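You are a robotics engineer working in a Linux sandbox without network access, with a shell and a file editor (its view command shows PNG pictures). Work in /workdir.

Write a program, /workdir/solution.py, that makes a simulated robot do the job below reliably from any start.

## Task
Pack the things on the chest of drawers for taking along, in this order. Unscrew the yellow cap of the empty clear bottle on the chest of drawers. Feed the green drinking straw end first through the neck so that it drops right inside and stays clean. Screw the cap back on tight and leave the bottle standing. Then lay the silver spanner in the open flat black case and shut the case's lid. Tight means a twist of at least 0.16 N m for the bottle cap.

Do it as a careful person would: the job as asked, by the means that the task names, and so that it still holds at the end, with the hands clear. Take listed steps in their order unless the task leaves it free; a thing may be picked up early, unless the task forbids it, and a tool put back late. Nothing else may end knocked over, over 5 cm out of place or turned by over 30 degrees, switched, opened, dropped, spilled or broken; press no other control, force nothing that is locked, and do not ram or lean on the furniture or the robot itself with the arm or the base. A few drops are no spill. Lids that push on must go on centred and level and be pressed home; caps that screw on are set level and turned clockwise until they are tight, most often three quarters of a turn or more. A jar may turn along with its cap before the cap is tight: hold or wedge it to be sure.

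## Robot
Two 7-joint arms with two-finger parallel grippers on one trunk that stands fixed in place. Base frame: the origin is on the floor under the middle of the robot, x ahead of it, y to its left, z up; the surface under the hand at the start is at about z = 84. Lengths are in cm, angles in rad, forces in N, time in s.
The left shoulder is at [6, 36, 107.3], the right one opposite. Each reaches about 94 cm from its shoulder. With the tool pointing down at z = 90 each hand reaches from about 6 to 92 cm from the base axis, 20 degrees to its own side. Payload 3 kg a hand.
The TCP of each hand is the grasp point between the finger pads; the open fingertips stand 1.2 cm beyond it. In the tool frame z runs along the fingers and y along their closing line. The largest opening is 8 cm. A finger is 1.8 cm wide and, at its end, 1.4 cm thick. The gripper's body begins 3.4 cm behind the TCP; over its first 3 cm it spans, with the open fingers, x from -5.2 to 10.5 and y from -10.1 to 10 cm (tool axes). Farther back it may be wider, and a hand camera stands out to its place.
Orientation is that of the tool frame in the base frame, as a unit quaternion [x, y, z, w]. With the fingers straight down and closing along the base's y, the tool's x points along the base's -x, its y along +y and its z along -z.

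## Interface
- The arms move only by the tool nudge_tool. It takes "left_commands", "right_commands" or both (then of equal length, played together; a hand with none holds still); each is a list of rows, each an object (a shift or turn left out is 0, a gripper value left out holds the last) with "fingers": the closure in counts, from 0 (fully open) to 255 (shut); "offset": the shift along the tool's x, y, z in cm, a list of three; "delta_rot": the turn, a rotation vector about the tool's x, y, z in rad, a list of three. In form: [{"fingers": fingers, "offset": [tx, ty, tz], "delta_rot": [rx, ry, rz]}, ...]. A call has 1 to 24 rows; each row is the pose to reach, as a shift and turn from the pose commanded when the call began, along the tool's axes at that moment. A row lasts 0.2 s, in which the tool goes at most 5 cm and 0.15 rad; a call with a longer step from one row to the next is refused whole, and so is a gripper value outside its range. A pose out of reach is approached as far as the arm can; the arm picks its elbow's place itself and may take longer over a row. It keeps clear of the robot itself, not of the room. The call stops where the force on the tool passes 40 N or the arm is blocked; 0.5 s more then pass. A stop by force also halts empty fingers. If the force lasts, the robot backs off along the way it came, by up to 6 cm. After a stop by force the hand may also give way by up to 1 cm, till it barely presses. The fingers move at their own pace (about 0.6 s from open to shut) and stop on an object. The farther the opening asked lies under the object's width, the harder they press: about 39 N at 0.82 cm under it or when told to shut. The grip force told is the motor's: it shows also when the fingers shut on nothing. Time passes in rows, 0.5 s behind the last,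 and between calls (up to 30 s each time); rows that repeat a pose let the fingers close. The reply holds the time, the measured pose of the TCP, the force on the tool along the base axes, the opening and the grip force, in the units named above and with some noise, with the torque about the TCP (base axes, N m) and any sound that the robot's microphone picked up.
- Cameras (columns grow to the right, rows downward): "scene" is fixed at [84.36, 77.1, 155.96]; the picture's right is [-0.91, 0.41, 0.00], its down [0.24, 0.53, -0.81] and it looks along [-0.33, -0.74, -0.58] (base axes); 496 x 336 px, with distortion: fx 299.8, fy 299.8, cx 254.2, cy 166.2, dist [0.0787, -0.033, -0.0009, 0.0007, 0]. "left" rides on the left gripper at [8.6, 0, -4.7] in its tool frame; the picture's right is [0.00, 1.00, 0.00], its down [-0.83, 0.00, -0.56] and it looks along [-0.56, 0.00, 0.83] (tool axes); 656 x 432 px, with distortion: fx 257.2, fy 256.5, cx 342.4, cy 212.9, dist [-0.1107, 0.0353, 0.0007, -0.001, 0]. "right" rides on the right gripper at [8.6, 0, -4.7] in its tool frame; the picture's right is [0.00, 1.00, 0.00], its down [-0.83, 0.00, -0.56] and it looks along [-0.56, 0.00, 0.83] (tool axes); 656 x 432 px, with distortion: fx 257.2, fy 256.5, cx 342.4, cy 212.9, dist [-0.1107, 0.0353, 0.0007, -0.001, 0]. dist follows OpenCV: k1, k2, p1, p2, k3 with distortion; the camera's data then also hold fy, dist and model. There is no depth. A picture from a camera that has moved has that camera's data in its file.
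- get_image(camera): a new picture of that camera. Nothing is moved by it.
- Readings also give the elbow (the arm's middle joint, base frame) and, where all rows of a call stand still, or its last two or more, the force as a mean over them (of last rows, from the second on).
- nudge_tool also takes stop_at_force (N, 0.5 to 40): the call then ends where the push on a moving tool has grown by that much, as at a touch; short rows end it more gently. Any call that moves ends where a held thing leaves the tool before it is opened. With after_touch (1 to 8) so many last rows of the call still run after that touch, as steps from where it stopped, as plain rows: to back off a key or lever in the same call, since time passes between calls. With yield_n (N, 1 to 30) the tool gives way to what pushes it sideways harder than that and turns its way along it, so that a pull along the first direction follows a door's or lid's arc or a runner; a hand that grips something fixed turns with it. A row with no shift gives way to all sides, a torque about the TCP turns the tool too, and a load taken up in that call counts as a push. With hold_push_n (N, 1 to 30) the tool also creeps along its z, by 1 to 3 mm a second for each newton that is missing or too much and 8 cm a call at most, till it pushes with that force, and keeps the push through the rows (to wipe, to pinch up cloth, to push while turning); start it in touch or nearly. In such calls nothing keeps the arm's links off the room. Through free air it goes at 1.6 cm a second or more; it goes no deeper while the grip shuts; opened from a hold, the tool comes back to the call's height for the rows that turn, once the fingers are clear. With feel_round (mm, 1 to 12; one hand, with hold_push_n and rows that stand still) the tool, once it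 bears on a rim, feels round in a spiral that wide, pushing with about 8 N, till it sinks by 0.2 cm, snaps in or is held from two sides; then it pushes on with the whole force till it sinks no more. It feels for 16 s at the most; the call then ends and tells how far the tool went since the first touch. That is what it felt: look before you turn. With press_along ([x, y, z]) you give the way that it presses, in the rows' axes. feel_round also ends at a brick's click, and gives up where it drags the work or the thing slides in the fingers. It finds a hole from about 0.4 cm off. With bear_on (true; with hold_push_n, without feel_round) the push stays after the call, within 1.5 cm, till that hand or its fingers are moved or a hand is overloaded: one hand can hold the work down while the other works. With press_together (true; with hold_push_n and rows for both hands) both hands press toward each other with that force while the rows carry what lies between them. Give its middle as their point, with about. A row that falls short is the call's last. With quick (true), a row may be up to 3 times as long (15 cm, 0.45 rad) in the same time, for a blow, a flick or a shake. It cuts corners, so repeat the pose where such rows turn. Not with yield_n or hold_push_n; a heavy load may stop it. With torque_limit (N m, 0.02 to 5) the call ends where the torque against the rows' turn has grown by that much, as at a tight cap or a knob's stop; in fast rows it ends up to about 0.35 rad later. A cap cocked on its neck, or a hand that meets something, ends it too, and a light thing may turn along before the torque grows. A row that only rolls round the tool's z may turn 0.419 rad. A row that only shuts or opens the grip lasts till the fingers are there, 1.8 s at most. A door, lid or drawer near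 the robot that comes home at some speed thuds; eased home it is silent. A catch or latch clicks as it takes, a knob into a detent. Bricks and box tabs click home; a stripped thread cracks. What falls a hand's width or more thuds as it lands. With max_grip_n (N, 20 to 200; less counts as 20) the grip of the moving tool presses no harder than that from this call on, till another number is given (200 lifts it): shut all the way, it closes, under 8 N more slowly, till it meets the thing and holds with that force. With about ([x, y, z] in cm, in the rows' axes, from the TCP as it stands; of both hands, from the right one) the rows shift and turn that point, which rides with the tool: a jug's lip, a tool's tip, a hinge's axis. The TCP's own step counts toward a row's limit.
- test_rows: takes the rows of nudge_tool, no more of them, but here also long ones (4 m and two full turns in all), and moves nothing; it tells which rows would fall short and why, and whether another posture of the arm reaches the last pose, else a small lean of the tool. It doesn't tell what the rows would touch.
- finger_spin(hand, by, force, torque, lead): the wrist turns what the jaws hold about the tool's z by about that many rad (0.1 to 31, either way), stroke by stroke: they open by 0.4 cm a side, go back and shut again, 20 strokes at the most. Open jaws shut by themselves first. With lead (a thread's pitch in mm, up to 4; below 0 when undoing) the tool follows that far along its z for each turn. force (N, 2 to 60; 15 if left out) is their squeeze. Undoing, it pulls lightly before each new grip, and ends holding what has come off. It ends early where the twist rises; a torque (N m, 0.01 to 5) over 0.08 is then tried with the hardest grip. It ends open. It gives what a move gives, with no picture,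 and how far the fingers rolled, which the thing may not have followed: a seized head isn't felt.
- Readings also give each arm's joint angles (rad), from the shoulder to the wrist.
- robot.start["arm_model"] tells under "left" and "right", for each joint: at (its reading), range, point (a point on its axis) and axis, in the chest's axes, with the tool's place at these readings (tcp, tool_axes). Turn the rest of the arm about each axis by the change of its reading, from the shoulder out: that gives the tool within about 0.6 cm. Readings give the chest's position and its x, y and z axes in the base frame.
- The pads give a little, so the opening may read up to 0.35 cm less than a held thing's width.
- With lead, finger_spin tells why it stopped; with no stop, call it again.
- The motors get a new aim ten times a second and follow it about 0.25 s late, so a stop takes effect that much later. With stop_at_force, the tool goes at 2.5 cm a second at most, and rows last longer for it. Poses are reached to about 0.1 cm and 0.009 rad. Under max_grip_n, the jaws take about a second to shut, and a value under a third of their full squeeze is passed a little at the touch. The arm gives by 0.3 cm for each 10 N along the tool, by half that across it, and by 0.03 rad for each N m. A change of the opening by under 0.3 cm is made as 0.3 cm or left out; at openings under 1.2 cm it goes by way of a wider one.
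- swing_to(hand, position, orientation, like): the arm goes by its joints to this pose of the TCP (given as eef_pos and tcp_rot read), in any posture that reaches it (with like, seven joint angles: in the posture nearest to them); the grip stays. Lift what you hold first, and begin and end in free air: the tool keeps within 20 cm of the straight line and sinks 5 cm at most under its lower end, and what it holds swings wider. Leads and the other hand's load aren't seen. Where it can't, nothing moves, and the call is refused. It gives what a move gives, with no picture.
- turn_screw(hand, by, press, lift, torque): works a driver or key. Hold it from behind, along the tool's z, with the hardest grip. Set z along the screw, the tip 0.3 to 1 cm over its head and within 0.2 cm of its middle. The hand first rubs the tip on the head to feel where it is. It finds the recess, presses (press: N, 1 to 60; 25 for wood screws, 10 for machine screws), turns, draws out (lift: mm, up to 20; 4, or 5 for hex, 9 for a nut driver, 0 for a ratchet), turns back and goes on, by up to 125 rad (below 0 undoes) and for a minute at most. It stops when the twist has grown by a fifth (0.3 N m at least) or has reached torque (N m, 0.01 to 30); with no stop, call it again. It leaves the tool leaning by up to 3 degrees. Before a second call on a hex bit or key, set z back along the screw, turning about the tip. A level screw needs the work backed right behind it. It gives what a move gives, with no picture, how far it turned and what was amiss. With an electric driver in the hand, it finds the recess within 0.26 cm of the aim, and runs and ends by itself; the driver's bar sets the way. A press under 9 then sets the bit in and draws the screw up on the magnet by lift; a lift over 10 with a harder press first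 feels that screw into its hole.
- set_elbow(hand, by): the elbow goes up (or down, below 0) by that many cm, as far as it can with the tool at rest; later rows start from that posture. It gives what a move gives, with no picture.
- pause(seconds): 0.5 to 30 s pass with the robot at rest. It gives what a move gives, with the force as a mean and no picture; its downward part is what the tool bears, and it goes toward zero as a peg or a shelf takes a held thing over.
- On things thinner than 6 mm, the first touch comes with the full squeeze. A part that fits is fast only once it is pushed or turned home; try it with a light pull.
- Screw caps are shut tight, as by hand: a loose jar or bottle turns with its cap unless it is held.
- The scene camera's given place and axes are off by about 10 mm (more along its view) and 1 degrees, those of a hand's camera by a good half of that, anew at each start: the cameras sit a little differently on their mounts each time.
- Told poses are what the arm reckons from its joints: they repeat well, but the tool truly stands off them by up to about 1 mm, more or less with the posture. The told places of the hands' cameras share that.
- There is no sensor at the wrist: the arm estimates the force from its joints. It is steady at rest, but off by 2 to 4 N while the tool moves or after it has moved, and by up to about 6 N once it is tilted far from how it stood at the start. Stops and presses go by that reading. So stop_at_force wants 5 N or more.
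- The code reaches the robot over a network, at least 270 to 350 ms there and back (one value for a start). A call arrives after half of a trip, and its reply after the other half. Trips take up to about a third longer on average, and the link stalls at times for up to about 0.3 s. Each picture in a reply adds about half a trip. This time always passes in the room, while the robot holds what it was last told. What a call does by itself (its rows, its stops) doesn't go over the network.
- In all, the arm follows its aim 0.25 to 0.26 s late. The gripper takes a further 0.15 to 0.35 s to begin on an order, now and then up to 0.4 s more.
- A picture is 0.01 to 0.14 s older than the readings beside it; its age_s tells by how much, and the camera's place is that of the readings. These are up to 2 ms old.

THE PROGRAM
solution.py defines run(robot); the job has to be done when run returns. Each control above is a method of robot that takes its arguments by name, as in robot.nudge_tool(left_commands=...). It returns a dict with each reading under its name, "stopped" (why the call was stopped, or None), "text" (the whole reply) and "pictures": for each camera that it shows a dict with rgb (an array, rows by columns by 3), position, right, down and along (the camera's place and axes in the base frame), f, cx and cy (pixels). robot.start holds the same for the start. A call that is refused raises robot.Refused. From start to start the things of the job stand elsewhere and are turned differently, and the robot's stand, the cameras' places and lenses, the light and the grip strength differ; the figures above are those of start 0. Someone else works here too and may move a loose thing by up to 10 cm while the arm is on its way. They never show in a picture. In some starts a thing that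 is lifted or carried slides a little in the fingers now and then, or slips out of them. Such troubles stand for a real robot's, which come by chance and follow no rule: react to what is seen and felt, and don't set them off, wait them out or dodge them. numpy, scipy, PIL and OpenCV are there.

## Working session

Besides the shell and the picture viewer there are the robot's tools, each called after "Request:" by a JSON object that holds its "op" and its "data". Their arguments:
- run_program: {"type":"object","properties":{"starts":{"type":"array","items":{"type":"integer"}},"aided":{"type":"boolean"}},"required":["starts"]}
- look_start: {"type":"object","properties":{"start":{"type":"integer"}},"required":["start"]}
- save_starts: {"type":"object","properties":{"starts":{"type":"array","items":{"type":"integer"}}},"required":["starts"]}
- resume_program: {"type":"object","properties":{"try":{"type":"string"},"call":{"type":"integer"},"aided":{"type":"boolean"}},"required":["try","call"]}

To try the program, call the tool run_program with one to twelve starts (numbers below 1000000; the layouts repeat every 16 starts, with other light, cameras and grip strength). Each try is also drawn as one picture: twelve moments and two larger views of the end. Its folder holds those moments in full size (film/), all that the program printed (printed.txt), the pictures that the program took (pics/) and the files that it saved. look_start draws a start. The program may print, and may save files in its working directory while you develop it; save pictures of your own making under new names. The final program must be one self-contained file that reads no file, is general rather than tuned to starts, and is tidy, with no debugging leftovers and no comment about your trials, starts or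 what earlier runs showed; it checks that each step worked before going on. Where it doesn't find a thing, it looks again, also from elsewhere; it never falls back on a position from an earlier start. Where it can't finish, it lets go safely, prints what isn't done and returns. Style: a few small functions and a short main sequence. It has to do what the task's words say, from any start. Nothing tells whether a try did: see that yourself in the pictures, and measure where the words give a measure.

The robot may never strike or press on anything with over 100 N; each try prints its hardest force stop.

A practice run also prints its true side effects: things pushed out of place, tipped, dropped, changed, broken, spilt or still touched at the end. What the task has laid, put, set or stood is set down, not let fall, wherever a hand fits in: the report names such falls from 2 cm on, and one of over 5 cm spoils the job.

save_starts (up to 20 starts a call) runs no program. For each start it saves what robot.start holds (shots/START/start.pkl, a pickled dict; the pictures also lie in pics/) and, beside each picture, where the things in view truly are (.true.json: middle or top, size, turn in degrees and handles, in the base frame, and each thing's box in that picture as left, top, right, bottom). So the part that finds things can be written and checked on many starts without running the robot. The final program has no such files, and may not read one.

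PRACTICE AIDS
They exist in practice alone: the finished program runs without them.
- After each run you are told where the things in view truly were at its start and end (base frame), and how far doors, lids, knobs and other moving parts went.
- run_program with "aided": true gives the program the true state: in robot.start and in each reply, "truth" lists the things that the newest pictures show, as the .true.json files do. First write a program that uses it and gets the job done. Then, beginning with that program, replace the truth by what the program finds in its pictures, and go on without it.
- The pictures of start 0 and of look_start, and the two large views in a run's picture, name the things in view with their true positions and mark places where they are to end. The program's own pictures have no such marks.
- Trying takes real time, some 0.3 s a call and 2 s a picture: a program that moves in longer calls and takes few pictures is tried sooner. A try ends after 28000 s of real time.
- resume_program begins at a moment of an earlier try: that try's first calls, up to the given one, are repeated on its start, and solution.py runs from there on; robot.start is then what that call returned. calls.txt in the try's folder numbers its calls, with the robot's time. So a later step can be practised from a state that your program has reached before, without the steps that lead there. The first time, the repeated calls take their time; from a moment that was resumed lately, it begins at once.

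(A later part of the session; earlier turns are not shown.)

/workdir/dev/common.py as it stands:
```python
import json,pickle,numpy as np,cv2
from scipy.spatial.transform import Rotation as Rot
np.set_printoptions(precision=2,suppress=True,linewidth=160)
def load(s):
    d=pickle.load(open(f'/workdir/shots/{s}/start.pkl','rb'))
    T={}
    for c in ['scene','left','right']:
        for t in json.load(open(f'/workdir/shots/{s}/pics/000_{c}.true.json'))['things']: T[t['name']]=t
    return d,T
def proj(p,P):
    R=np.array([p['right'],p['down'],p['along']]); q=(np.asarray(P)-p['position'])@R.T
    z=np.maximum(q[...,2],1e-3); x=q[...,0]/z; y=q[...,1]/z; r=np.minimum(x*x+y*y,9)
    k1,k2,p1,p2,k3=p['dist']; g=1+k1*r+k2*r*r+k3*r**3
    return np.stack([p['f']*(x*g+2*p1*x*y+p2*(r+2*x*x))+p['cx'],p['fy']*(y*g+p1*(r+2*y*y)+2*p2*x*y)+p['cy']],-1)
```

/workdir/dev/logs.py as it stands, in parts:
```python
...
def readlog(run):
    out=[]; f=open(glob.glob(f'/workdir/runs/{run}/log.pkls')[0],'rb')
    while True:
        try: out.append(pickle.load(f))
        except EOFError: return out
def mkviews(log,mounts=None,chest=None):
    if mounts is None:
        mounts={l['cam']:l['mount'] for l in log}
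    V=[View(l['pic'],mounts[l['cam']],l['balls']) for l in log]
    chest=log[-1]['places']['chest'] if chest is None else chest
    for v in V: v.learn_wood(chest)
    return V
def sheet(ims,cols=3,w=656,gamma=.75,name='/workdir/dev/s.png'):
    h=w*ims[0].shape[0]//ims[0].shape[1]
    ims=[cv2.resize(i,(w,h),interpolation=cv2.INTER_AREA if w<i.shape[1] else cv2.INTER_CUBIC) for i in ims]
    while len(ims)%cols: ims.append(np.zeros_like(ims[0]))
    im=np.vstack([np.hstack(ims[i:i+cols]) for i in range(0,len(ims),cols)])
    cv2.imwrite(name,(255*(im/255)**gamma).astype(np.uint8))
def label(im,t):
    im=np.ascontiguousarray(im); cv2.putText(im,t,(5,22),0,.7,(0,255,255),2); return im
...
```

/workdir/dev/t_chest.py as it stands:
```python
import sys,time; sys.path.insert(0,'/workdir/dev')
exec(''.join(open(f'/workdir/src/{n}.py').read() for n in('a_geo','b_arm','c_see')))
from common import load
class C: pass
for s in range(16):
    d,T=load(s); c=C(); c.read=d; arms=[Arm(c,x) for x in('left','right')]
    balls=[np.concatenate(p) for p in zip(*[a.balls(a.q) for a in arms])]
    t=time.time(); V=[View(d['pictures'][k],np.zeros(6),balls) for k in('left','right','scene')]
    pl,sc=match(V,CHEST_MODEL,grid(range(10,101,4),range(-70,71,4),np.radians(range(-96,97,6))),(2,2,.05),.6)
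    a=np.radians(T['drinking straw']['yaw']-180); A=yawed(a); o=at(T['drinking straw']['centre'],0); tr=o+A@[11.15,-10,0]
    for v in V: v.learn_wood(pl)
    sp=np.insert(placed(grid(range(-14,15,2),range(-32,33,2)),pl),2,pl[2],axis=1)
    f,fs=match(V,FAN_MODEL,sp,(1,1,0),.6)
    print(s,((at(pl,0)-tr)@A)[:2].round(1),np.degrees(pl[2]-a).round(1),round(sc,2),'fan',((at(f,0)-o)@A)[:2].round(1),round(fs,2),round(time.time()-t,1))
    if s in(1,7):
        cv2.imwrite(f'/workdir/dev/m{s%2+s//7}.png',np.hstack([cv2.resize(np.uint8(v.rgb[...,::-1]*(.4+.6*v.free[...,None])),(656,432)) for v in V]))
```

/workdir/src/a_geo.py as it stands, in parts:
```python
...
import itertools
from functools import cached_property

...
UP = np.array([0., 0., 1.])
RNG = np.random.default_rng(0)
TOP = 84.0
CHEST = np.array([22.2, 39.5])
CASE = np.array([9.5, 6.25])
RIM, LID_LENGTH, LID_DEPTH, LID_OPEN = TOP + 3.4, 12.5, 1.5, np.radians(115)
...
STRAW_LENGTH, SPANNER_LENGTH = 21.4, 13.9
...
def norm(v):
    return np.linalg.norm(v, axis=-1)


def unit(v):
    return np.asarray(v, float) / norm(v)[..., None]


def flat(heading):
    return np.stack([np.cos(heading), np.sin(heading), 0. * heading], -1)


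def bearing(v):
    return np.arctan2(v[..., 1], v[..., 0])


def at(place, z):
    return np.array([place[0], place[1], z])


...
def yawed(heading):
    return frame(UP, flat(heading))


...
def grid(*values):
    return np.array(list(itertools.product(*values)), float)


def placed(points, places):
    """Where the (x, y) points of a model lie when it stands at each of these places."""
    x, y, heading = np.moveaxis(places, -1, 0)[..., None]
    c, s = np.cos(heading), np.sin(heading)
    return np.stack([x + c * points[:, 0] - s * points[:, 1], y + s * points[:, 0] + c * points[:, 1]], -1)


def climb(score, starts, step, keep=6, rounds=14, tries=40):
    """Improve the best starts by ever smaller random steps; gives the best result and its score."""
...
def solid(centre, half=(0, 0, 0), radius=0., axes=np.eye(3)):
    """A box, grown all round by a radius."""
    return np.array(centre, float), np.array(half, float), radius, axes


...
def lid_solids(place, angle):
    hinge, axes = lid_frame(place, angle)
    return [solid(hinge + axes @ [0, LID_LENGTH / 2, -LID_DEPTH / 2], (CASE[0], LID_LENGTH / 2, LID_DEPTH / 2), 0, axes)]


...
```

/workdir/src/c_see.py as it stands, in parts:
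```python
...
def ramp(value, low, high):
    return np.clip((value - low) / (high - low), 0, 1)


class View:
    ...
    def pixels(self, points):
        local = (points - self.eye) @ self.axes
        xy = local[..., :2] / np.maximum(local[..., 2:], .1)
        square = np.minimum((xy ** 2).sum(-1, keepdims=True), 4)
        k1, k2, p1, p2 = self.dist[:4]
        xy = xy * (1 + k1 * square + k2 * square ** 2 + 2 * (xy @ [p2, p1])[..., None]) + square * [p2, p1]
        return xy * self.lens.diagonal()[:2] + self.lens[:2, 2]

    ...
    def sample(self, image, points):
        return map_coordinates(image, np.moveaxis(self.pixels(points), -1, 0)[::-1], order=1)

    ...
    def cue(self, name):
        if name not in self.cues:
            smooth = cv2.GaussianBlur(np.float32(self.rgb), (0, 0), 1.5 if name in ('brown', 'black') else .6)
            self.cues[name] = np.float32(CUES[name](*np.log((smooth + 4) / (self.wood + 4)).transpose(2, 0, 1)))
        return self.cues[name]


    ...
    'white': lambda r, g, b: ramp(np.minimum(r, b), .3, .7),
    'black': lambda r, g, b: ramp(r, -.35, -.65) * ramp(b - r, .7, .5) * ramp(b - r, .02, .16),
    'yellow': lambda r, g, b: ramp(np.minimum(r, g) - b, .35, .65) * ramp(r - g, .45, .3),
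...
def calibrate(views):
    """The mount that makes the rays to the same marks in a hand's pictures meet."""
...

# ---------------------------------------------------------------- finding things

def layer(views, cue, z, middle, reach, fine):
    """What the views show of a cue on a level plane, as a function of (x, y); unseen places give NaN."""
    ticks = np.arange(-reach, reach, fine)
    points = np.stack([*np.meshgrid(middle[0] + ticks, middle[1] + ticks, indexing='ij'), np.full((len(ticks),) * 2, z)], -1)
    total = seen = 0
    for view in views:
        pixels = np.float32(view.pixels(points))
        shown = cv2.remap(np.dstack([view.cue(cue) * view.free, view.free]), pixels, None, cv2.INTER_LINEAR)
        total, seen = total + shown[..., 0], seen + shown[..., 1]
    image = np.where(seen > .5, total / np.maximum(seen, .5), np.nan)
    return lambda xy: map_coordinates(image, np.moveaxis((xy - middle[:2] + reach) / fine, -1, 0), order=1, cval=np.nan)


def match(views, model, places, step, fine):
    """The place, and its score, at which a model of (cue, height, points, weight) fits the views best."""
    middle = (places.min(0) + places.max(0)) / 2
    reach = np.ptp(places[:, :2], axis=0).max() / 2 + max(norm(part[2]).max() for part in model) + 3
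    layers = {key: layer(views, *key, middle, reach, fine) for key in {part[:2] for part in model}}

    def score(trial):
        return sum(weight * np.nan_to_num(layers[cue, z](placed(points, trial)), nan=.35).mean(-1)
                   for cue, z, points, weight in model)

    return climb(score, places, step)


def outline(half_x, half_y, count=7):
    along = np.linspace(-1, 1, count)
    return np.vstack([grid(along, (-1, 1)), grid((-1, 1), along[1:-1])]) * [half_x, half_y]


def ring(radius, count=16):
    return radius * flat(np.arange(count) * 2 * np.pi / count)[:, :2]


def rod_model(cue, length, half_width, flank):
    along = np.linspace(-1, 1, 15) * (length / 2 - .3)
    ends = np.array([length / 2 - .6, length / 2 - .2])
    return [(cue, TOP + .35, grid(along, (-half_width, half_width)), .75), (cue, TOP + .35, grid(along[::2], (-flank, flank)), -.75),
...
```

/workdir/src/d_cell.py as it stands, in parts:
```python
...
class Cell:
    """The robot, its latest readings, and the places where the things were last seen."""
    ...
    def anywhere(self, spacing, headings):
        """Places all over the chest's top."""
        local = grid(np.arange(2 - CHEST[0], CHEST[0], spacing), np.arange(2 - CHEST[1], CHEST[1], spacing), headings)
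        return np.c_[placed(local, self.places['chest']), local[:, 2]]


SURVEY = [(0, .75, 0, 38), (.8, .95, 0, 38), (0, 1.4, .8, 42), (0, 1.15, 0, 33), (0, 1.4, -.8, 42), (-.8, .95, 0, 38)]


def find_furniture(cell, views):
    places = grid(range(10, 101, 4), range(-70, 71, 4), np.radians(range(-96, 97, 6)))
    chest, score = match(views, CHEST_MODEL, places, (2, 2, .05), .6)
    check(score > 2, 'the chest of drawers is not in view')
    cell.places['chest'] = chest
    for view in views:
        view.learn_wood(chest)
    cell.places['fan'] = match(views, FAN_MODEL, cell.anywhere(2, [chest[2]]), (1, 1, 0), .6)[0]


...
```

```bash
cd /workdir/dev; cat > t_cue.py <<'E'
from logs import *
ims=[]
for run,i in eval(sys.argv[1]):
    log=readlog(run); v=mkviews([log[i]],chest=log[-1]['places']['chest'])[0]
    ims.append(label(np.uint8(255*(v.rgb[...,::-1]/255)**.7),f'{run} {i}'))
    for c in sys.argv[2].split(): ims.append(np.uint8(255*np.dstack([v.cue(c).clip(0,1)]*3)))
sheet(ims,2*(1+len(sys.argv[2].split())),330 if len(sys.argv[2].split())>1 else 480,1)
E
python t_cue.py "[('015_start0',3),('015_start0',5),('015_start0',10),('015_start0',12),('015_start14',4),('015_start14',7),('014_start10',4),('014_start10',12),('015_start12',9),('015_start12',13)]" "black brown"
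```

```text
(no output)
```

View /workdir/dev/s.png

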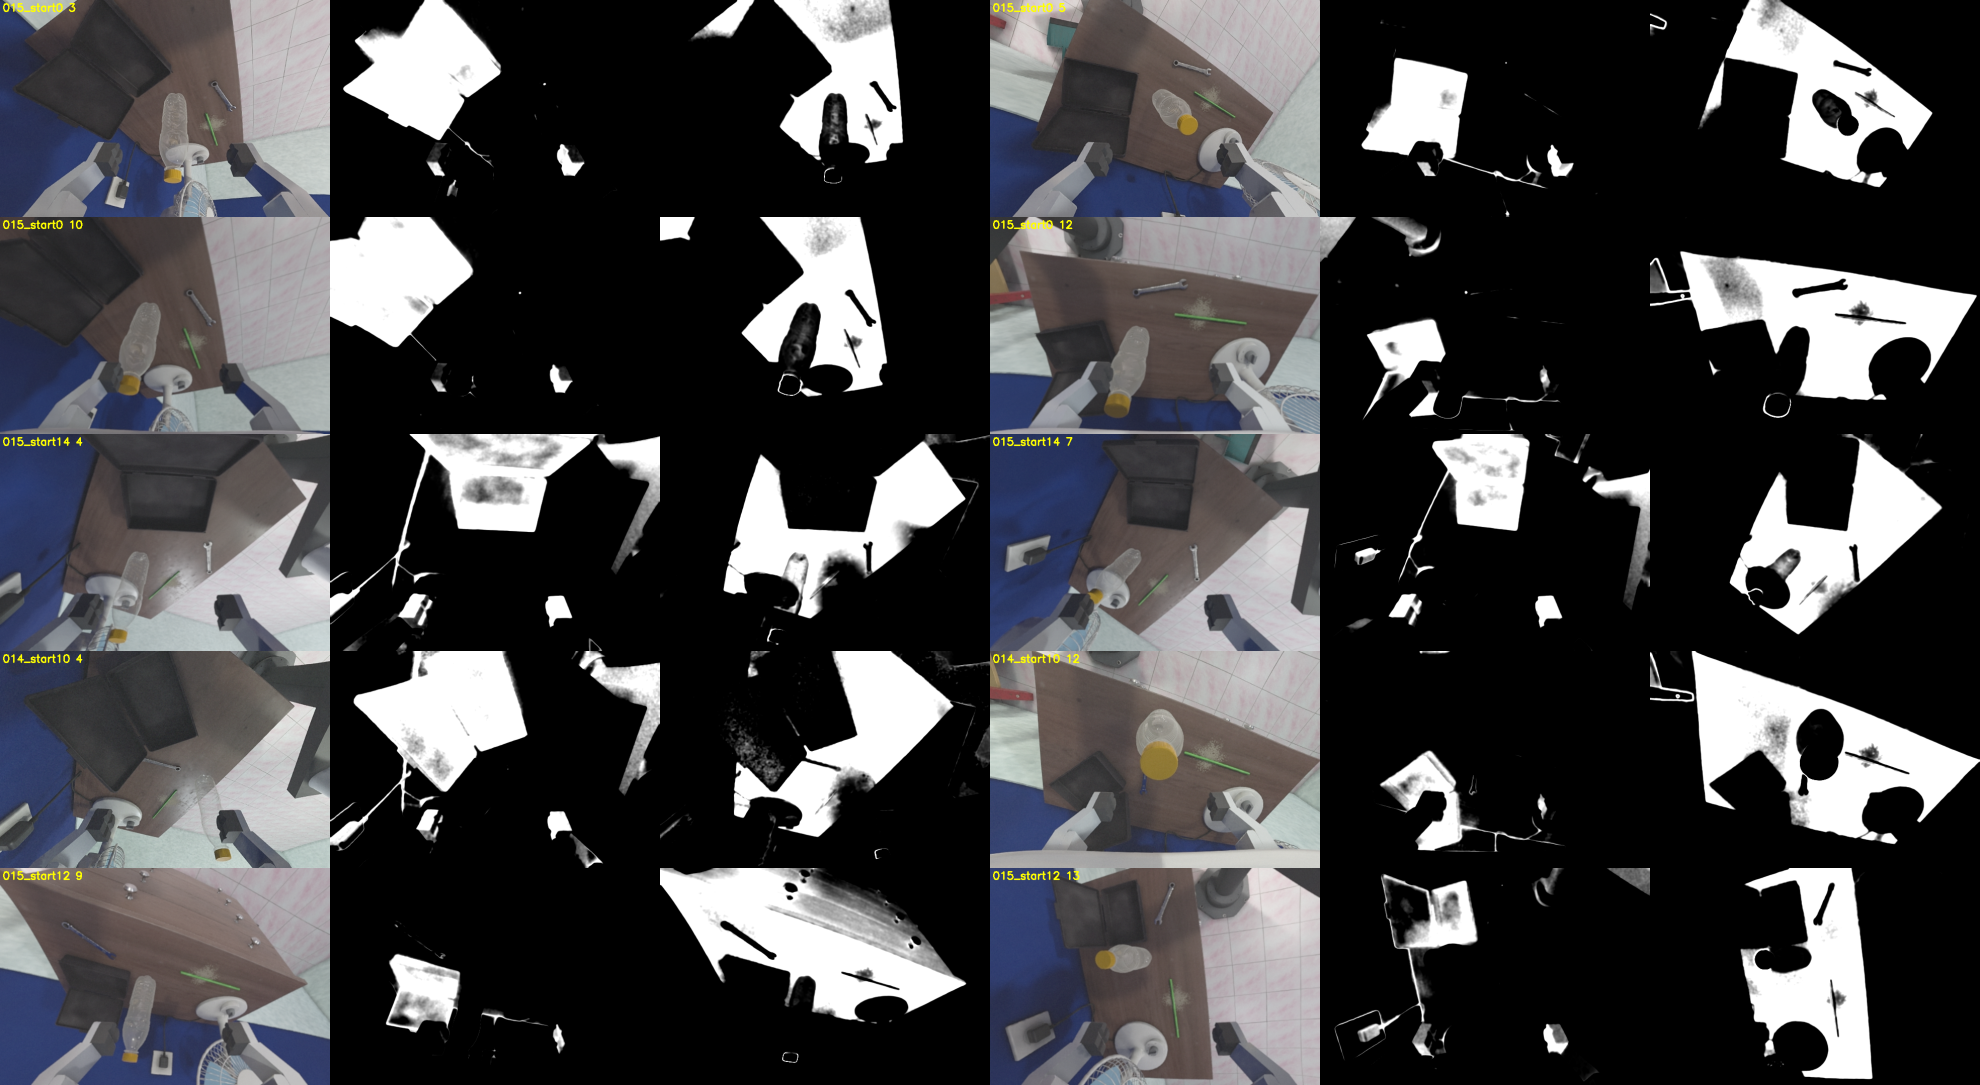

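```bash
cd /workdir; python - <<'E'
s=open('src/c_see.py').read()
s=s[:s.index("# ---------------------------------------------------------------- finding things")]
s=s.replace("ramp(r, -.35, -.65) * ramp(b - r, .7, .5) * ramp(b - r, .02, .16)","ramp(r, -.1, -.4) * ramp(b - r, .7, .5) * ramp(b - r, .07, .19)")
s+='''# ---------------------------------------------------------------- finding things

def layer(views, cue, z, ticks):
    """What the views show of a cue on a level plane, sharp and blurred."""
    points = np.stack([*np.meshgrid(*ticks, indexing='ij'), np.full((len(ticks[0]), len(ticks[1])), z)], -1)
    total, seen = .003, .01
    for view in views:
        shown = cv2.remap(np.dstack([view.cue(cue) * view.free, view.free]), np.float32(view.pixels(points)), None, cv2.INTER_LINEAR)
        total, seen = total + shown[..., 0], seen + shown[..., 1]
    return total / seen, cv2.GaussianBlur(total / seen, (0, 0), 3)


def match_flat(model, fine, views, places):
    """The place, and its score, at which a level model of (cue, height, points, weight) fits the views best."""
    reach = max(norm(part[2]).max() for part in model)
    low, high = places[:, :2].min(0) - reach - 3, places[:, :2].max(0) + reach + 3
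    ticks = [np.arange(a, b, fine) for a, b in zip(low, high)]
    layers = {key: layer(views, *key, ticks) for key in {part[:2] for part in model}}

    def score(blurred, trial):
        return sum(weight * map_coordinates(layers[cue, z][blurred], np.moveaxis(placed(points, trial) - low, -1, 0) / fine,
                                            order=1, mode='nearest').mean(-1) for cue, z, points, weight in model)

    return refine(score, places, fine * np.array([3, 3, 3 / reach]))


def refine(score, places, step):
    """Search first with the blurred score, then near its best place with the sharp one."""
    rough = climb(partial(score, True), places, 1.5 * step, rounds=6, tries=25)[0]
    return climb(partial(score, False), rough + step * RNG.normal(size=(150, 3)), step / 2, keep=2, rounds=9)


def outline(half, count):
    along = np.linspace(-1, 1, count)
    return np.vstack([grid(along, (-1, 1)), grid((-1, 1), along[1:-1])]) * half


def ring(radius, count=16):
    return radius * flat(np.arange(count) * 2 * np.pi / count)[:, :2]


def rod_model(cue, length, shaft, head, flank):
    along, end = np.linspace(-1, 1, 13) * (length / 2 - 2), length / 2 * np.array([1, -1])
    parts = [(grid(along, (-shaft, shaft)), .7), (grid(along[::2], (-flank, flank)), -.7),
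             (grid(np.outer(end, 1 - np.array([.6, 1.4, 2.4]) / length).ravel(), (-head, head)), .3),
             (grid(end * (1 + .8 / length), (-head, head)), -.3)]
    return [(cue, TOP + .35, points, weight) for points, weight in parts]


CHEST_MODEL = [('brown', TOP, outline(CHEST - 1, 12), 1), ('brown', TOP, outline(CHEST + 1, 12), -.7),
               ('brown', TOP, grid(range(-18, 19, 6), range(-35, 36, 7)), 3),
               ('blue', TOP, grid(CHEST[0] + np.array([3, 6]), range(-36, 37, 8)), 1)]
FAN_MODEL = [('white', TOP + 2, np.vstack([ring(9), ring(5, 8)]), 1), ('white', TOP + 2, ring(13), -.6)]
STRAW_MODEL = rod_model('green', STRAW_LENGTH, .12, .12, .9)
SPANNER_MODEL = rod_model('steel', SPANNER_LENGTH, .3, .75, 1.6)
BOTTLE_PROFILE = np.array([(2.5, 3.15), (4, 3.15), (6, 3.15), (8.5, 3.15), (10.5, 3.03), (12, 3.03), (14, 3.17), (15.5, 3.17),
                           (16.8, 3), (18, 2.7), (19, 2.25), (19.8, 1.7)])
BOX_EDGES = np.array([p for p in grid(*[(-1, -.4, .4, 1)] * 2, (-1, 1)) if np.abs(p[:2]).max() == 1])


def bottle_score(views, blurred, places):
    """How much paler it is just inside the bottle's outline than just outside."""
    height, radius = BOTTLE_PROFILE.T
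    slope = np.gradient(radius, height)
    total, seen = 0, 6
    for view in views:
        toward = view.eye[:2] - places[:, :2]
        cosine = (radius + slope * (view.eye[2] - TOP - height)) / norm(toward)[:, None]
        around = bearing(toward)[:, None] + np.multiply.outer([1, -1], np.arccos(np.clip(cosine, -1, 1)))
        edge = places[:, None] * [1, 1, 0] + radius[:, None] * flat(around) + (TOP + height)[:, None] * UP
        outward = (.5 if blurred else .12) * unit(flat(around) - slope[:, None] * UP)
        weight = view.sample(view.free, edge) * (np.abs(cosine) < 1)
        step = np.tanh(2.5 * (view.sample(view.cue('pale'), edge - outward) - view.sample(view.cue('pale'), edge + outward)))
        total, seen = total + (weight * np.maximum(step, -.3 * step)).sum((0, 2)), seen + weight.sum((0, 2))
    return total / seen


def case_score(views, lid, blurred, places):
    """How much blacker it is just inside the case's outline than just outside."""
    boxes = [solid((0, 0, TOP + 1.7), (*CASE, 1.7)), *lid_solids(np.zeros(3), lid)]
    margin = 1.2 if blurred else .3
    inner = np.vstack([centre + (BOX_EDGES * np.maximum(half - margin, 0)) @ axes.T for centre, half, _, axes in boxes])
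    outer = np.vstack([centre + (BOX_EDGES * (half + margin)) @ axes.T for centre, half, _, axes in boxes])
    rot, origin = yawed(places[:, 2]), places * [1, 1, 0]
    totals, seen = np.zeros((2, len(places))), np.full((2, len(places)), 3.)
    for view in views:
        eye = np.einsum('ni,nij->nj', view.eye - origin, rot)[:, None]
        beside = True
        for centre, half, _, axes in boxes:
            start, way = (eye - centre) @ axes, (outer - eye) @ axes + 1e-9
            spread = (half + margin / 2) / np.abs(way)
            beside = beside & ((-start / way - spread).max(-1) > (-start / way + spread).min(-1))
        for i, (points, counts) in enumerate(((inner, 1), (outer, beside))):
            points = origin[:, None] + points @ rot.swapaxes(1, 2)
            weight = view.sample(view.free, points) * counts
            totals[i] += (weight * (view.sample(view.cue('black'), points) - .5)).sum(1)
            seen[i] += weight.sum(1)
    return totals[0] / seen[0] - totals[1] / seen[1]
'''
open('src/c_see.py','w').write(s)
s=open('src/a_geo.py').read().replace("import cached_property","import cached_property, partial"); open('src/a_geo.py','w').write(s)
s=open('src/d_cell.py').read()
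s=s.replace('''        return np.c_[placed(local, self.places['chest']), local[:, 2]]
''','''        return np.c_[placed(local, self.places['chest']), local[:, 2]]

    def match(self, name, views, reach=None):
        """Where the views show a thing, anywhere on the top or within reach of its last place, and how surely."""
        spacing, headings = {'bottle': (.8, [0]), 'case': (3, range(0, 360, 15))}.get(name, (1.2, range(0, 180, 9)))
        places = self.anywhere(spacing, np.radians(headings))
        if reach:
            last = self.places[name]
            places = np.vstack([last, places[norm(places[:, :2] - last[:2]) < reach]])
        if name == 'bottle':
            return refine(partial(bottle_score, views), places, np.array([.3, .3, 0]))
        if name == 'case':
            return refine(partial(case_score, views, self.lid), places, np.array([.8, .8, .08]))
        return match_flat({'straw': STRAW_MODEL, 'spanner': SPANNER_MODEL}[name], .15, views, places)
''')
s=s.replace("match(views, CHEST_MODEL, places, (2, 2, .05), .6)","match_flat(CHEST_MODEL, .5, views, places)")
s=s.replace("cell.places['fan'] = match(views, FAN_MODEL, cell.anywhere(2, [chest[2]]), (1, 1, 0), .6)[0]","cell.places['fan'] = at(match_flat(FAN_MODEL, .5, views, cell.anywhere(2, [0]))[0], chest[2])")
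open('src/d_cell.py','w').write(s)
E
cat > dev/t_det.py <<'E'
from logs import *
import time,os
def truth_place(T,n):
    x={'bottle':lambda:T['empty bottle'],'straw':lambda:T['drinking straw'],'spanner':lambda:T['spanner'],'case':lambda:T.get('tool case/top') or T['tool case']}[n]()
    return at(x.get('top',x.get('centre')),np.radians(x['yaw']+90*(n=='straw')))
def err(n,p,T):
    t=truth_place(T,n); mod=360 if n=='case' else 180; e=(at(p-t,0)@yawed(t[2]))[:2]
    return np.r_[e,0 if n=='bottle' else (np.degrees(p[2]-t[2])+mod/2)%mod-mod/2]
def setup(run):
    log=readlog(run); V=mkviews(log); f=f'/tmp/mount_{run}.pkl'
    if not os.path.exists(f):
        pickle.dump({c:calibrate([v for v,l in zip(V,log) if l['cam']==c])[0] for c in('left','right')},open(f,'wb'))
    mounts=pickle.load(open(f,'rb')); mounts['scene']=np.zeros(6)
    c=Cell.__new__(Cell); c.places=dict(log[-1]['places']); c.lid=LID_OPEN
    return log,mkviews(log,mounts),c,log[-1]['truth']
RUNS=[os.path.basename(r) for r in sorted(glob.glob('/workdir/runs/01[45]_*'),key=lambda r:int(r.split('start')[1])) if not r.endswith('start6')]
if __name__=='__main__':
  for run in RUNS:
    log,V,c,T=setup(run); W=[v for v,l in zip(V,log) if l['cam']!='scene']; out=f'{run[9:]:>2}'
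    for n in('bottle','straw','spanner','case'):
        t=time.time(); p,s=c.match(n,W); out+=f' |{n[:3]} '+' '.join(f'{x:5.2f}' for x in err(n,p,T))+f' s{s:.2f} {time.time()-t:.1f}s'
    print(out)
E
cd dev; python t_det.py; python t_chest.py 2>&1 | tail -1
```

```text
 0 |bot  0.05  0.02  0.00 s0.71 1.0s |str  0.02  0.10  0.08 s0.86 0.8s |spa -0.24 -0.02  0.71 s0.75 0.7s |cas  0.16 -0.10  0.78 s0.70 4.6s
 1 |bot  0.01  0.11  0.00 s0.79 0.9s |str -0.14  0.02  0.18 s0.86 0.8s |spa -0.27 -0.04 -0.44 s0.68 0.7s |cas  0.12  0.18  0.16 s0.69 4.5s
 2 |bot -0.02  0.00  0.00 s0.67 0.9s |str -0.04  0.19 -0.25 s0.69 0.7s |spa -0.38 -0.13 -0.15 s0.58 0.6s |cas -0.36 -0.19 -0.41 s0.56 4.4s
 3 |bot  0.02  0.05  0.00 s0.47 0.9s |str -0.01  0.06 -0.07 s0.77 0.7s |spa -0.02  0.05 -0.21 s0.71 0.6s |cas  0.07  0.03 -0.16 s0.58 4.5s
 4 |bot -0.04  0.06  0.00 s0.74 1.0s |str  0.07 -0.10  0.35 s0.87 0.7s |spa -0.05  0.10  1.14 s0.76 0.6s |cas  0.06  0.11  0.91 s0.58 4.5s
 5 |bot  0.04  0.01  0.00 s0.76 0.9s |str -0.02  0.07  0.11 s0.85 0.7s |spa -0.10 -0.05  0.98 s0.77 0.6s |cas  0.32  0.14  1.51 s0.64 4.4s
 7 |bot -0.07  0.24  0.00 s0.82 0.9s |str  0.01  0.10  0.50 s0.87 0.5s |spa -0.13  0.04  0.29 s0.77 0.4s |cas  0.38  0.19  0.21 s0.83 4.7s
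 8 |bot  0.10 -0.11  0.00 s0.72 1.0s |str  0.06  0.00 -0.08 s0.91 0.8s |spa -0.25  0.09 -0.02 s0.73 0.8s |cas -0.07  0.30 -0.67 s0.64 5.2s
 9 |bot -0.07  0.01  0.00 s0.77 1.1s |str -0.12  0.01  0.25 s0.84 0.9s |spa -0.06  0.15  0.30 s0.77 0.7s |cas -0.05  0.36  0.13 s0.71 4.8s
10 |bot  0.15  0.11  0.00 s0.55 1.0s |str -0.04  0.14 -0.10 s0.71 0.7s |spa -0.00  0.00  0.10 s0.71 0.7s |cas  0.06  0.07  0.41 s0.62 4.8s
11 |bot  0.03  0.05  0.00 s0.63 1.0s |str -0.01 -0.03 -0.02 s0.73 0.8s |spa  0.01  0.08  1.83 s0.74 0.7s |cas -0.17  0.07 -0.18 s0.73 4.8s
12 |bot -0.14  0.01  0.00 s0.73 1.0s |str -0.06  0.00 -0.08 s0.83 0.8s |spa -0.07  0.23  0.96 s0.81 0.7s |cas -0.08 -0.06 -0.42 s0.70 4.7s
13 |bot -0.03 -0.01  0.00 s0.78 1.0s |str  0.02  0.10  0.36 s0.84 0.8s |spa  0.04 -0.08  0.43 s0.80 0.7s |cas -0.24 -0.00 -0.09 s0.62 4.7s
14 |bot  0.02  0.05  0.00 s0.64 0.9s |str  0.01  0.01  0.51 s0.78 0.7s |spa -0.15 -0.07 -0.34 s0.73 0.7s |cas -0.08  0.09  0.05 s0.79 4.7s
15 |bot -0.06  0.06  0.00 s0.65 1.0s |str -0.05  0.04  0.20 s0.80 0.7s |spa -0.11 -0.05  0.52 s0.67 0.7s |cas -0.10 -0.13 -0.09 s0.61 4.8s
NameError: name 'match' is not defined
```

```bash
cd /workdir/dev; cat > t_det2.py <<'E'
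from t_det import *
R={n:[] for n in('bottle','straw','spanner','case')}; F={n:[] for n in R}
for run in RUNS:
    log,V,c,T=setup(run)
    for n in R:
        t=truth_place(T,n)
        for i,(v,l) in enumerate(zip(V,log)):
            if l['cam']=='scene' or i%2: continue
            c.places[n]=t+[3,-3,.3*(n!='bottle')]; p,s=c.match(n,[v],13); e=err(n,p,T)
            vis=v.sample(v.free,at(t,95 if n=='bottle' else 85)[None])[0]
            R[n].append((s,norm(e[:2]),abs(e[2]),vis,int(run[9:]),i))
            far=c.anywhere(4,[0]); far=far[norm(far[:,:2]-t[:2])>30]; c.places[n]=far[RNG.integers(len(far))]
            F[n].append(c.match(n,[v],13)[1])
for n,r in R.items():
    r=np.array(r); print(n,'false scores: pct 50/90/99/max',np.percentile(F[n],[50,90,99,100]))
    for lo,hi in((-1,.2),(.2,.3),(.3,.4),(.4,.5),(.5,.6),(.6,.7),(.7,2)):
        x=r[(r[:,0]>lo)&(r[:,0]<=hi)]
        if len(x): print(f'   {lo}-{hi}: n {len(x)} err med {np.median(x[:,1]):.2f} worst',np.sort(x[:,1])[-4:],'ang',np.sort(x[:,2])[-3:],x[x[:,1].argmax(),4:])
E
python t_det2.py
```

```text
bottle false scores: pct 50/90/99/max [0.17 0.29 0.4  0.41]
   -1-0.2: n 3 err med 8.90 worst [ 7.84  8.9  16.98] ang [0. 0. 0.] [11.  4.]
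   0.2-0.3: n 3 err med 13.68 worst [ 1.05 13.68 17.5 ] ang [0. 0. 0.] [10.  6.]
   0.3-0.4: n 6 err med 0.30 worst [0.29 0.31 0.42 0.44] ang [0. 0. 0.] [4. 4.]
   0.4-0.5: n 8 err med 0.26 worst [0.29 0.32 0.33 0.46] ang [0. 0. 0.] [15.  0.]
   0.5-0.6: n 19 err med 0.22 worst [0.33 0.53 0.75 1.07] ang [0. 0. 0.] [1. 0.]
   0.6-0.7: n 40 err med 0.29 worst [1.   1.27 1.28 1.37] ang [0. 0. 0.] [ 7. 14.]
   0.7-2: n 26 err med 0.38 worst [0.85 0.86 1.02 1.02] ang [0. 0. 0.] [ 1. 12.]
straw false scores: pct 50/90/99/max [0.1  0.12 0.16 0.23]
   -1-0.2: n 3 err med 3.92 worst [ 3.03  3.92 15.42] ang [16.64 24.22 70.46] [12.  4.]
   0.2-0.3: n 3 err med 11.43 worst [ 0.09 11.43 13.83] ang [0.14 0.3  3.18] [3. 8.]
   0.3-0.4: n 4 err med 0.49 worst [0.08 0.4  0.58 6.07] ang [0.22 0.43 0.81] [2. 4.]
   0.4-0.5: n 3 err med 0.24 worst [0.19 0.24 0.47] ang [0.04 0.13 0.42] [2. 6.]
   0.5-0.6: n 2 err med 0.43 worst [0.18 0.68] ang [0.25 0.31] [10.  8.]
   0.6-0.7: n 5 err med 0.17 worst [0.16 0.17 0.35 0.48] ang [0.06 0.52 0.99] [11.  8.]
   0.7-2: n 85 err med 0.13 worst [0.31 0.37 0.4  0.5 ] ang [1.3  1.31 1.43] [2. 8.]
spanner false scores: pct 50/90/99/max [0.43 0.5  0.55 0.6 ]
   0.2-0.3: n 3 err med 12.94 worst [ 0.93 12.94 13.16] ang [10.22 10.63 14.51] [ 1. 10.]
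   0.3-0.4: n 7 err med 6.60 worst [ 6.6   8.48 16.57 18.45] ang [39.13 59.41 86.2 ] [11.  6.]
   0.4-0.5: n 2 err med 0.09 worst [0.03 0.15] ang [0.57 1.82] [10. 12.]
   0.5-0.6: n 4 err med 0.27 worst [0.1  0.21 0.34 1.19] ang [1.3  1.44 3.02] [15.  6.]
   0.6-0.7: n 11 err med 0.22 worst [0.3  0.44 0.48 0.54] ang [1.13 1.27 1.61] [2. 4.]
   0.7-2: n 78 err med 0.21 worst [0.49 0.49 0.61 1.01] ang [1.66 1.67 2.34] [2. 8.]
case false scores: pct 50/90/99/max [0.16 0.31 0.52 0.53]
   0.3-0.4: n 1 err med 5.74 worst [5.74] ang [13.07] [3. 0.]
   0.4-0.5: n 9 err med 5.90 worst [ 6.46  7.06 10.98 14.69] ang [ 96.93 141.3  153.75] [12. 14.]
   0.5-0.6: n 19 err med 0.34 worst [0.83 1.6  3.9  7.55] ang [ 13.39  86.74 168.98] [15.  6.]
   0.6-0.7: n 32 err med 0.44 worst [ 1.16  3.43  4.33 17.61] ang [ 89.09  89.28 107.14] [ 0. 14.]
   0.7-2: n 44 err med 0.30 worst [4.5  5.8  6.67 9.95] ang [133.26 140.84 155.92] [15.  4.]
```

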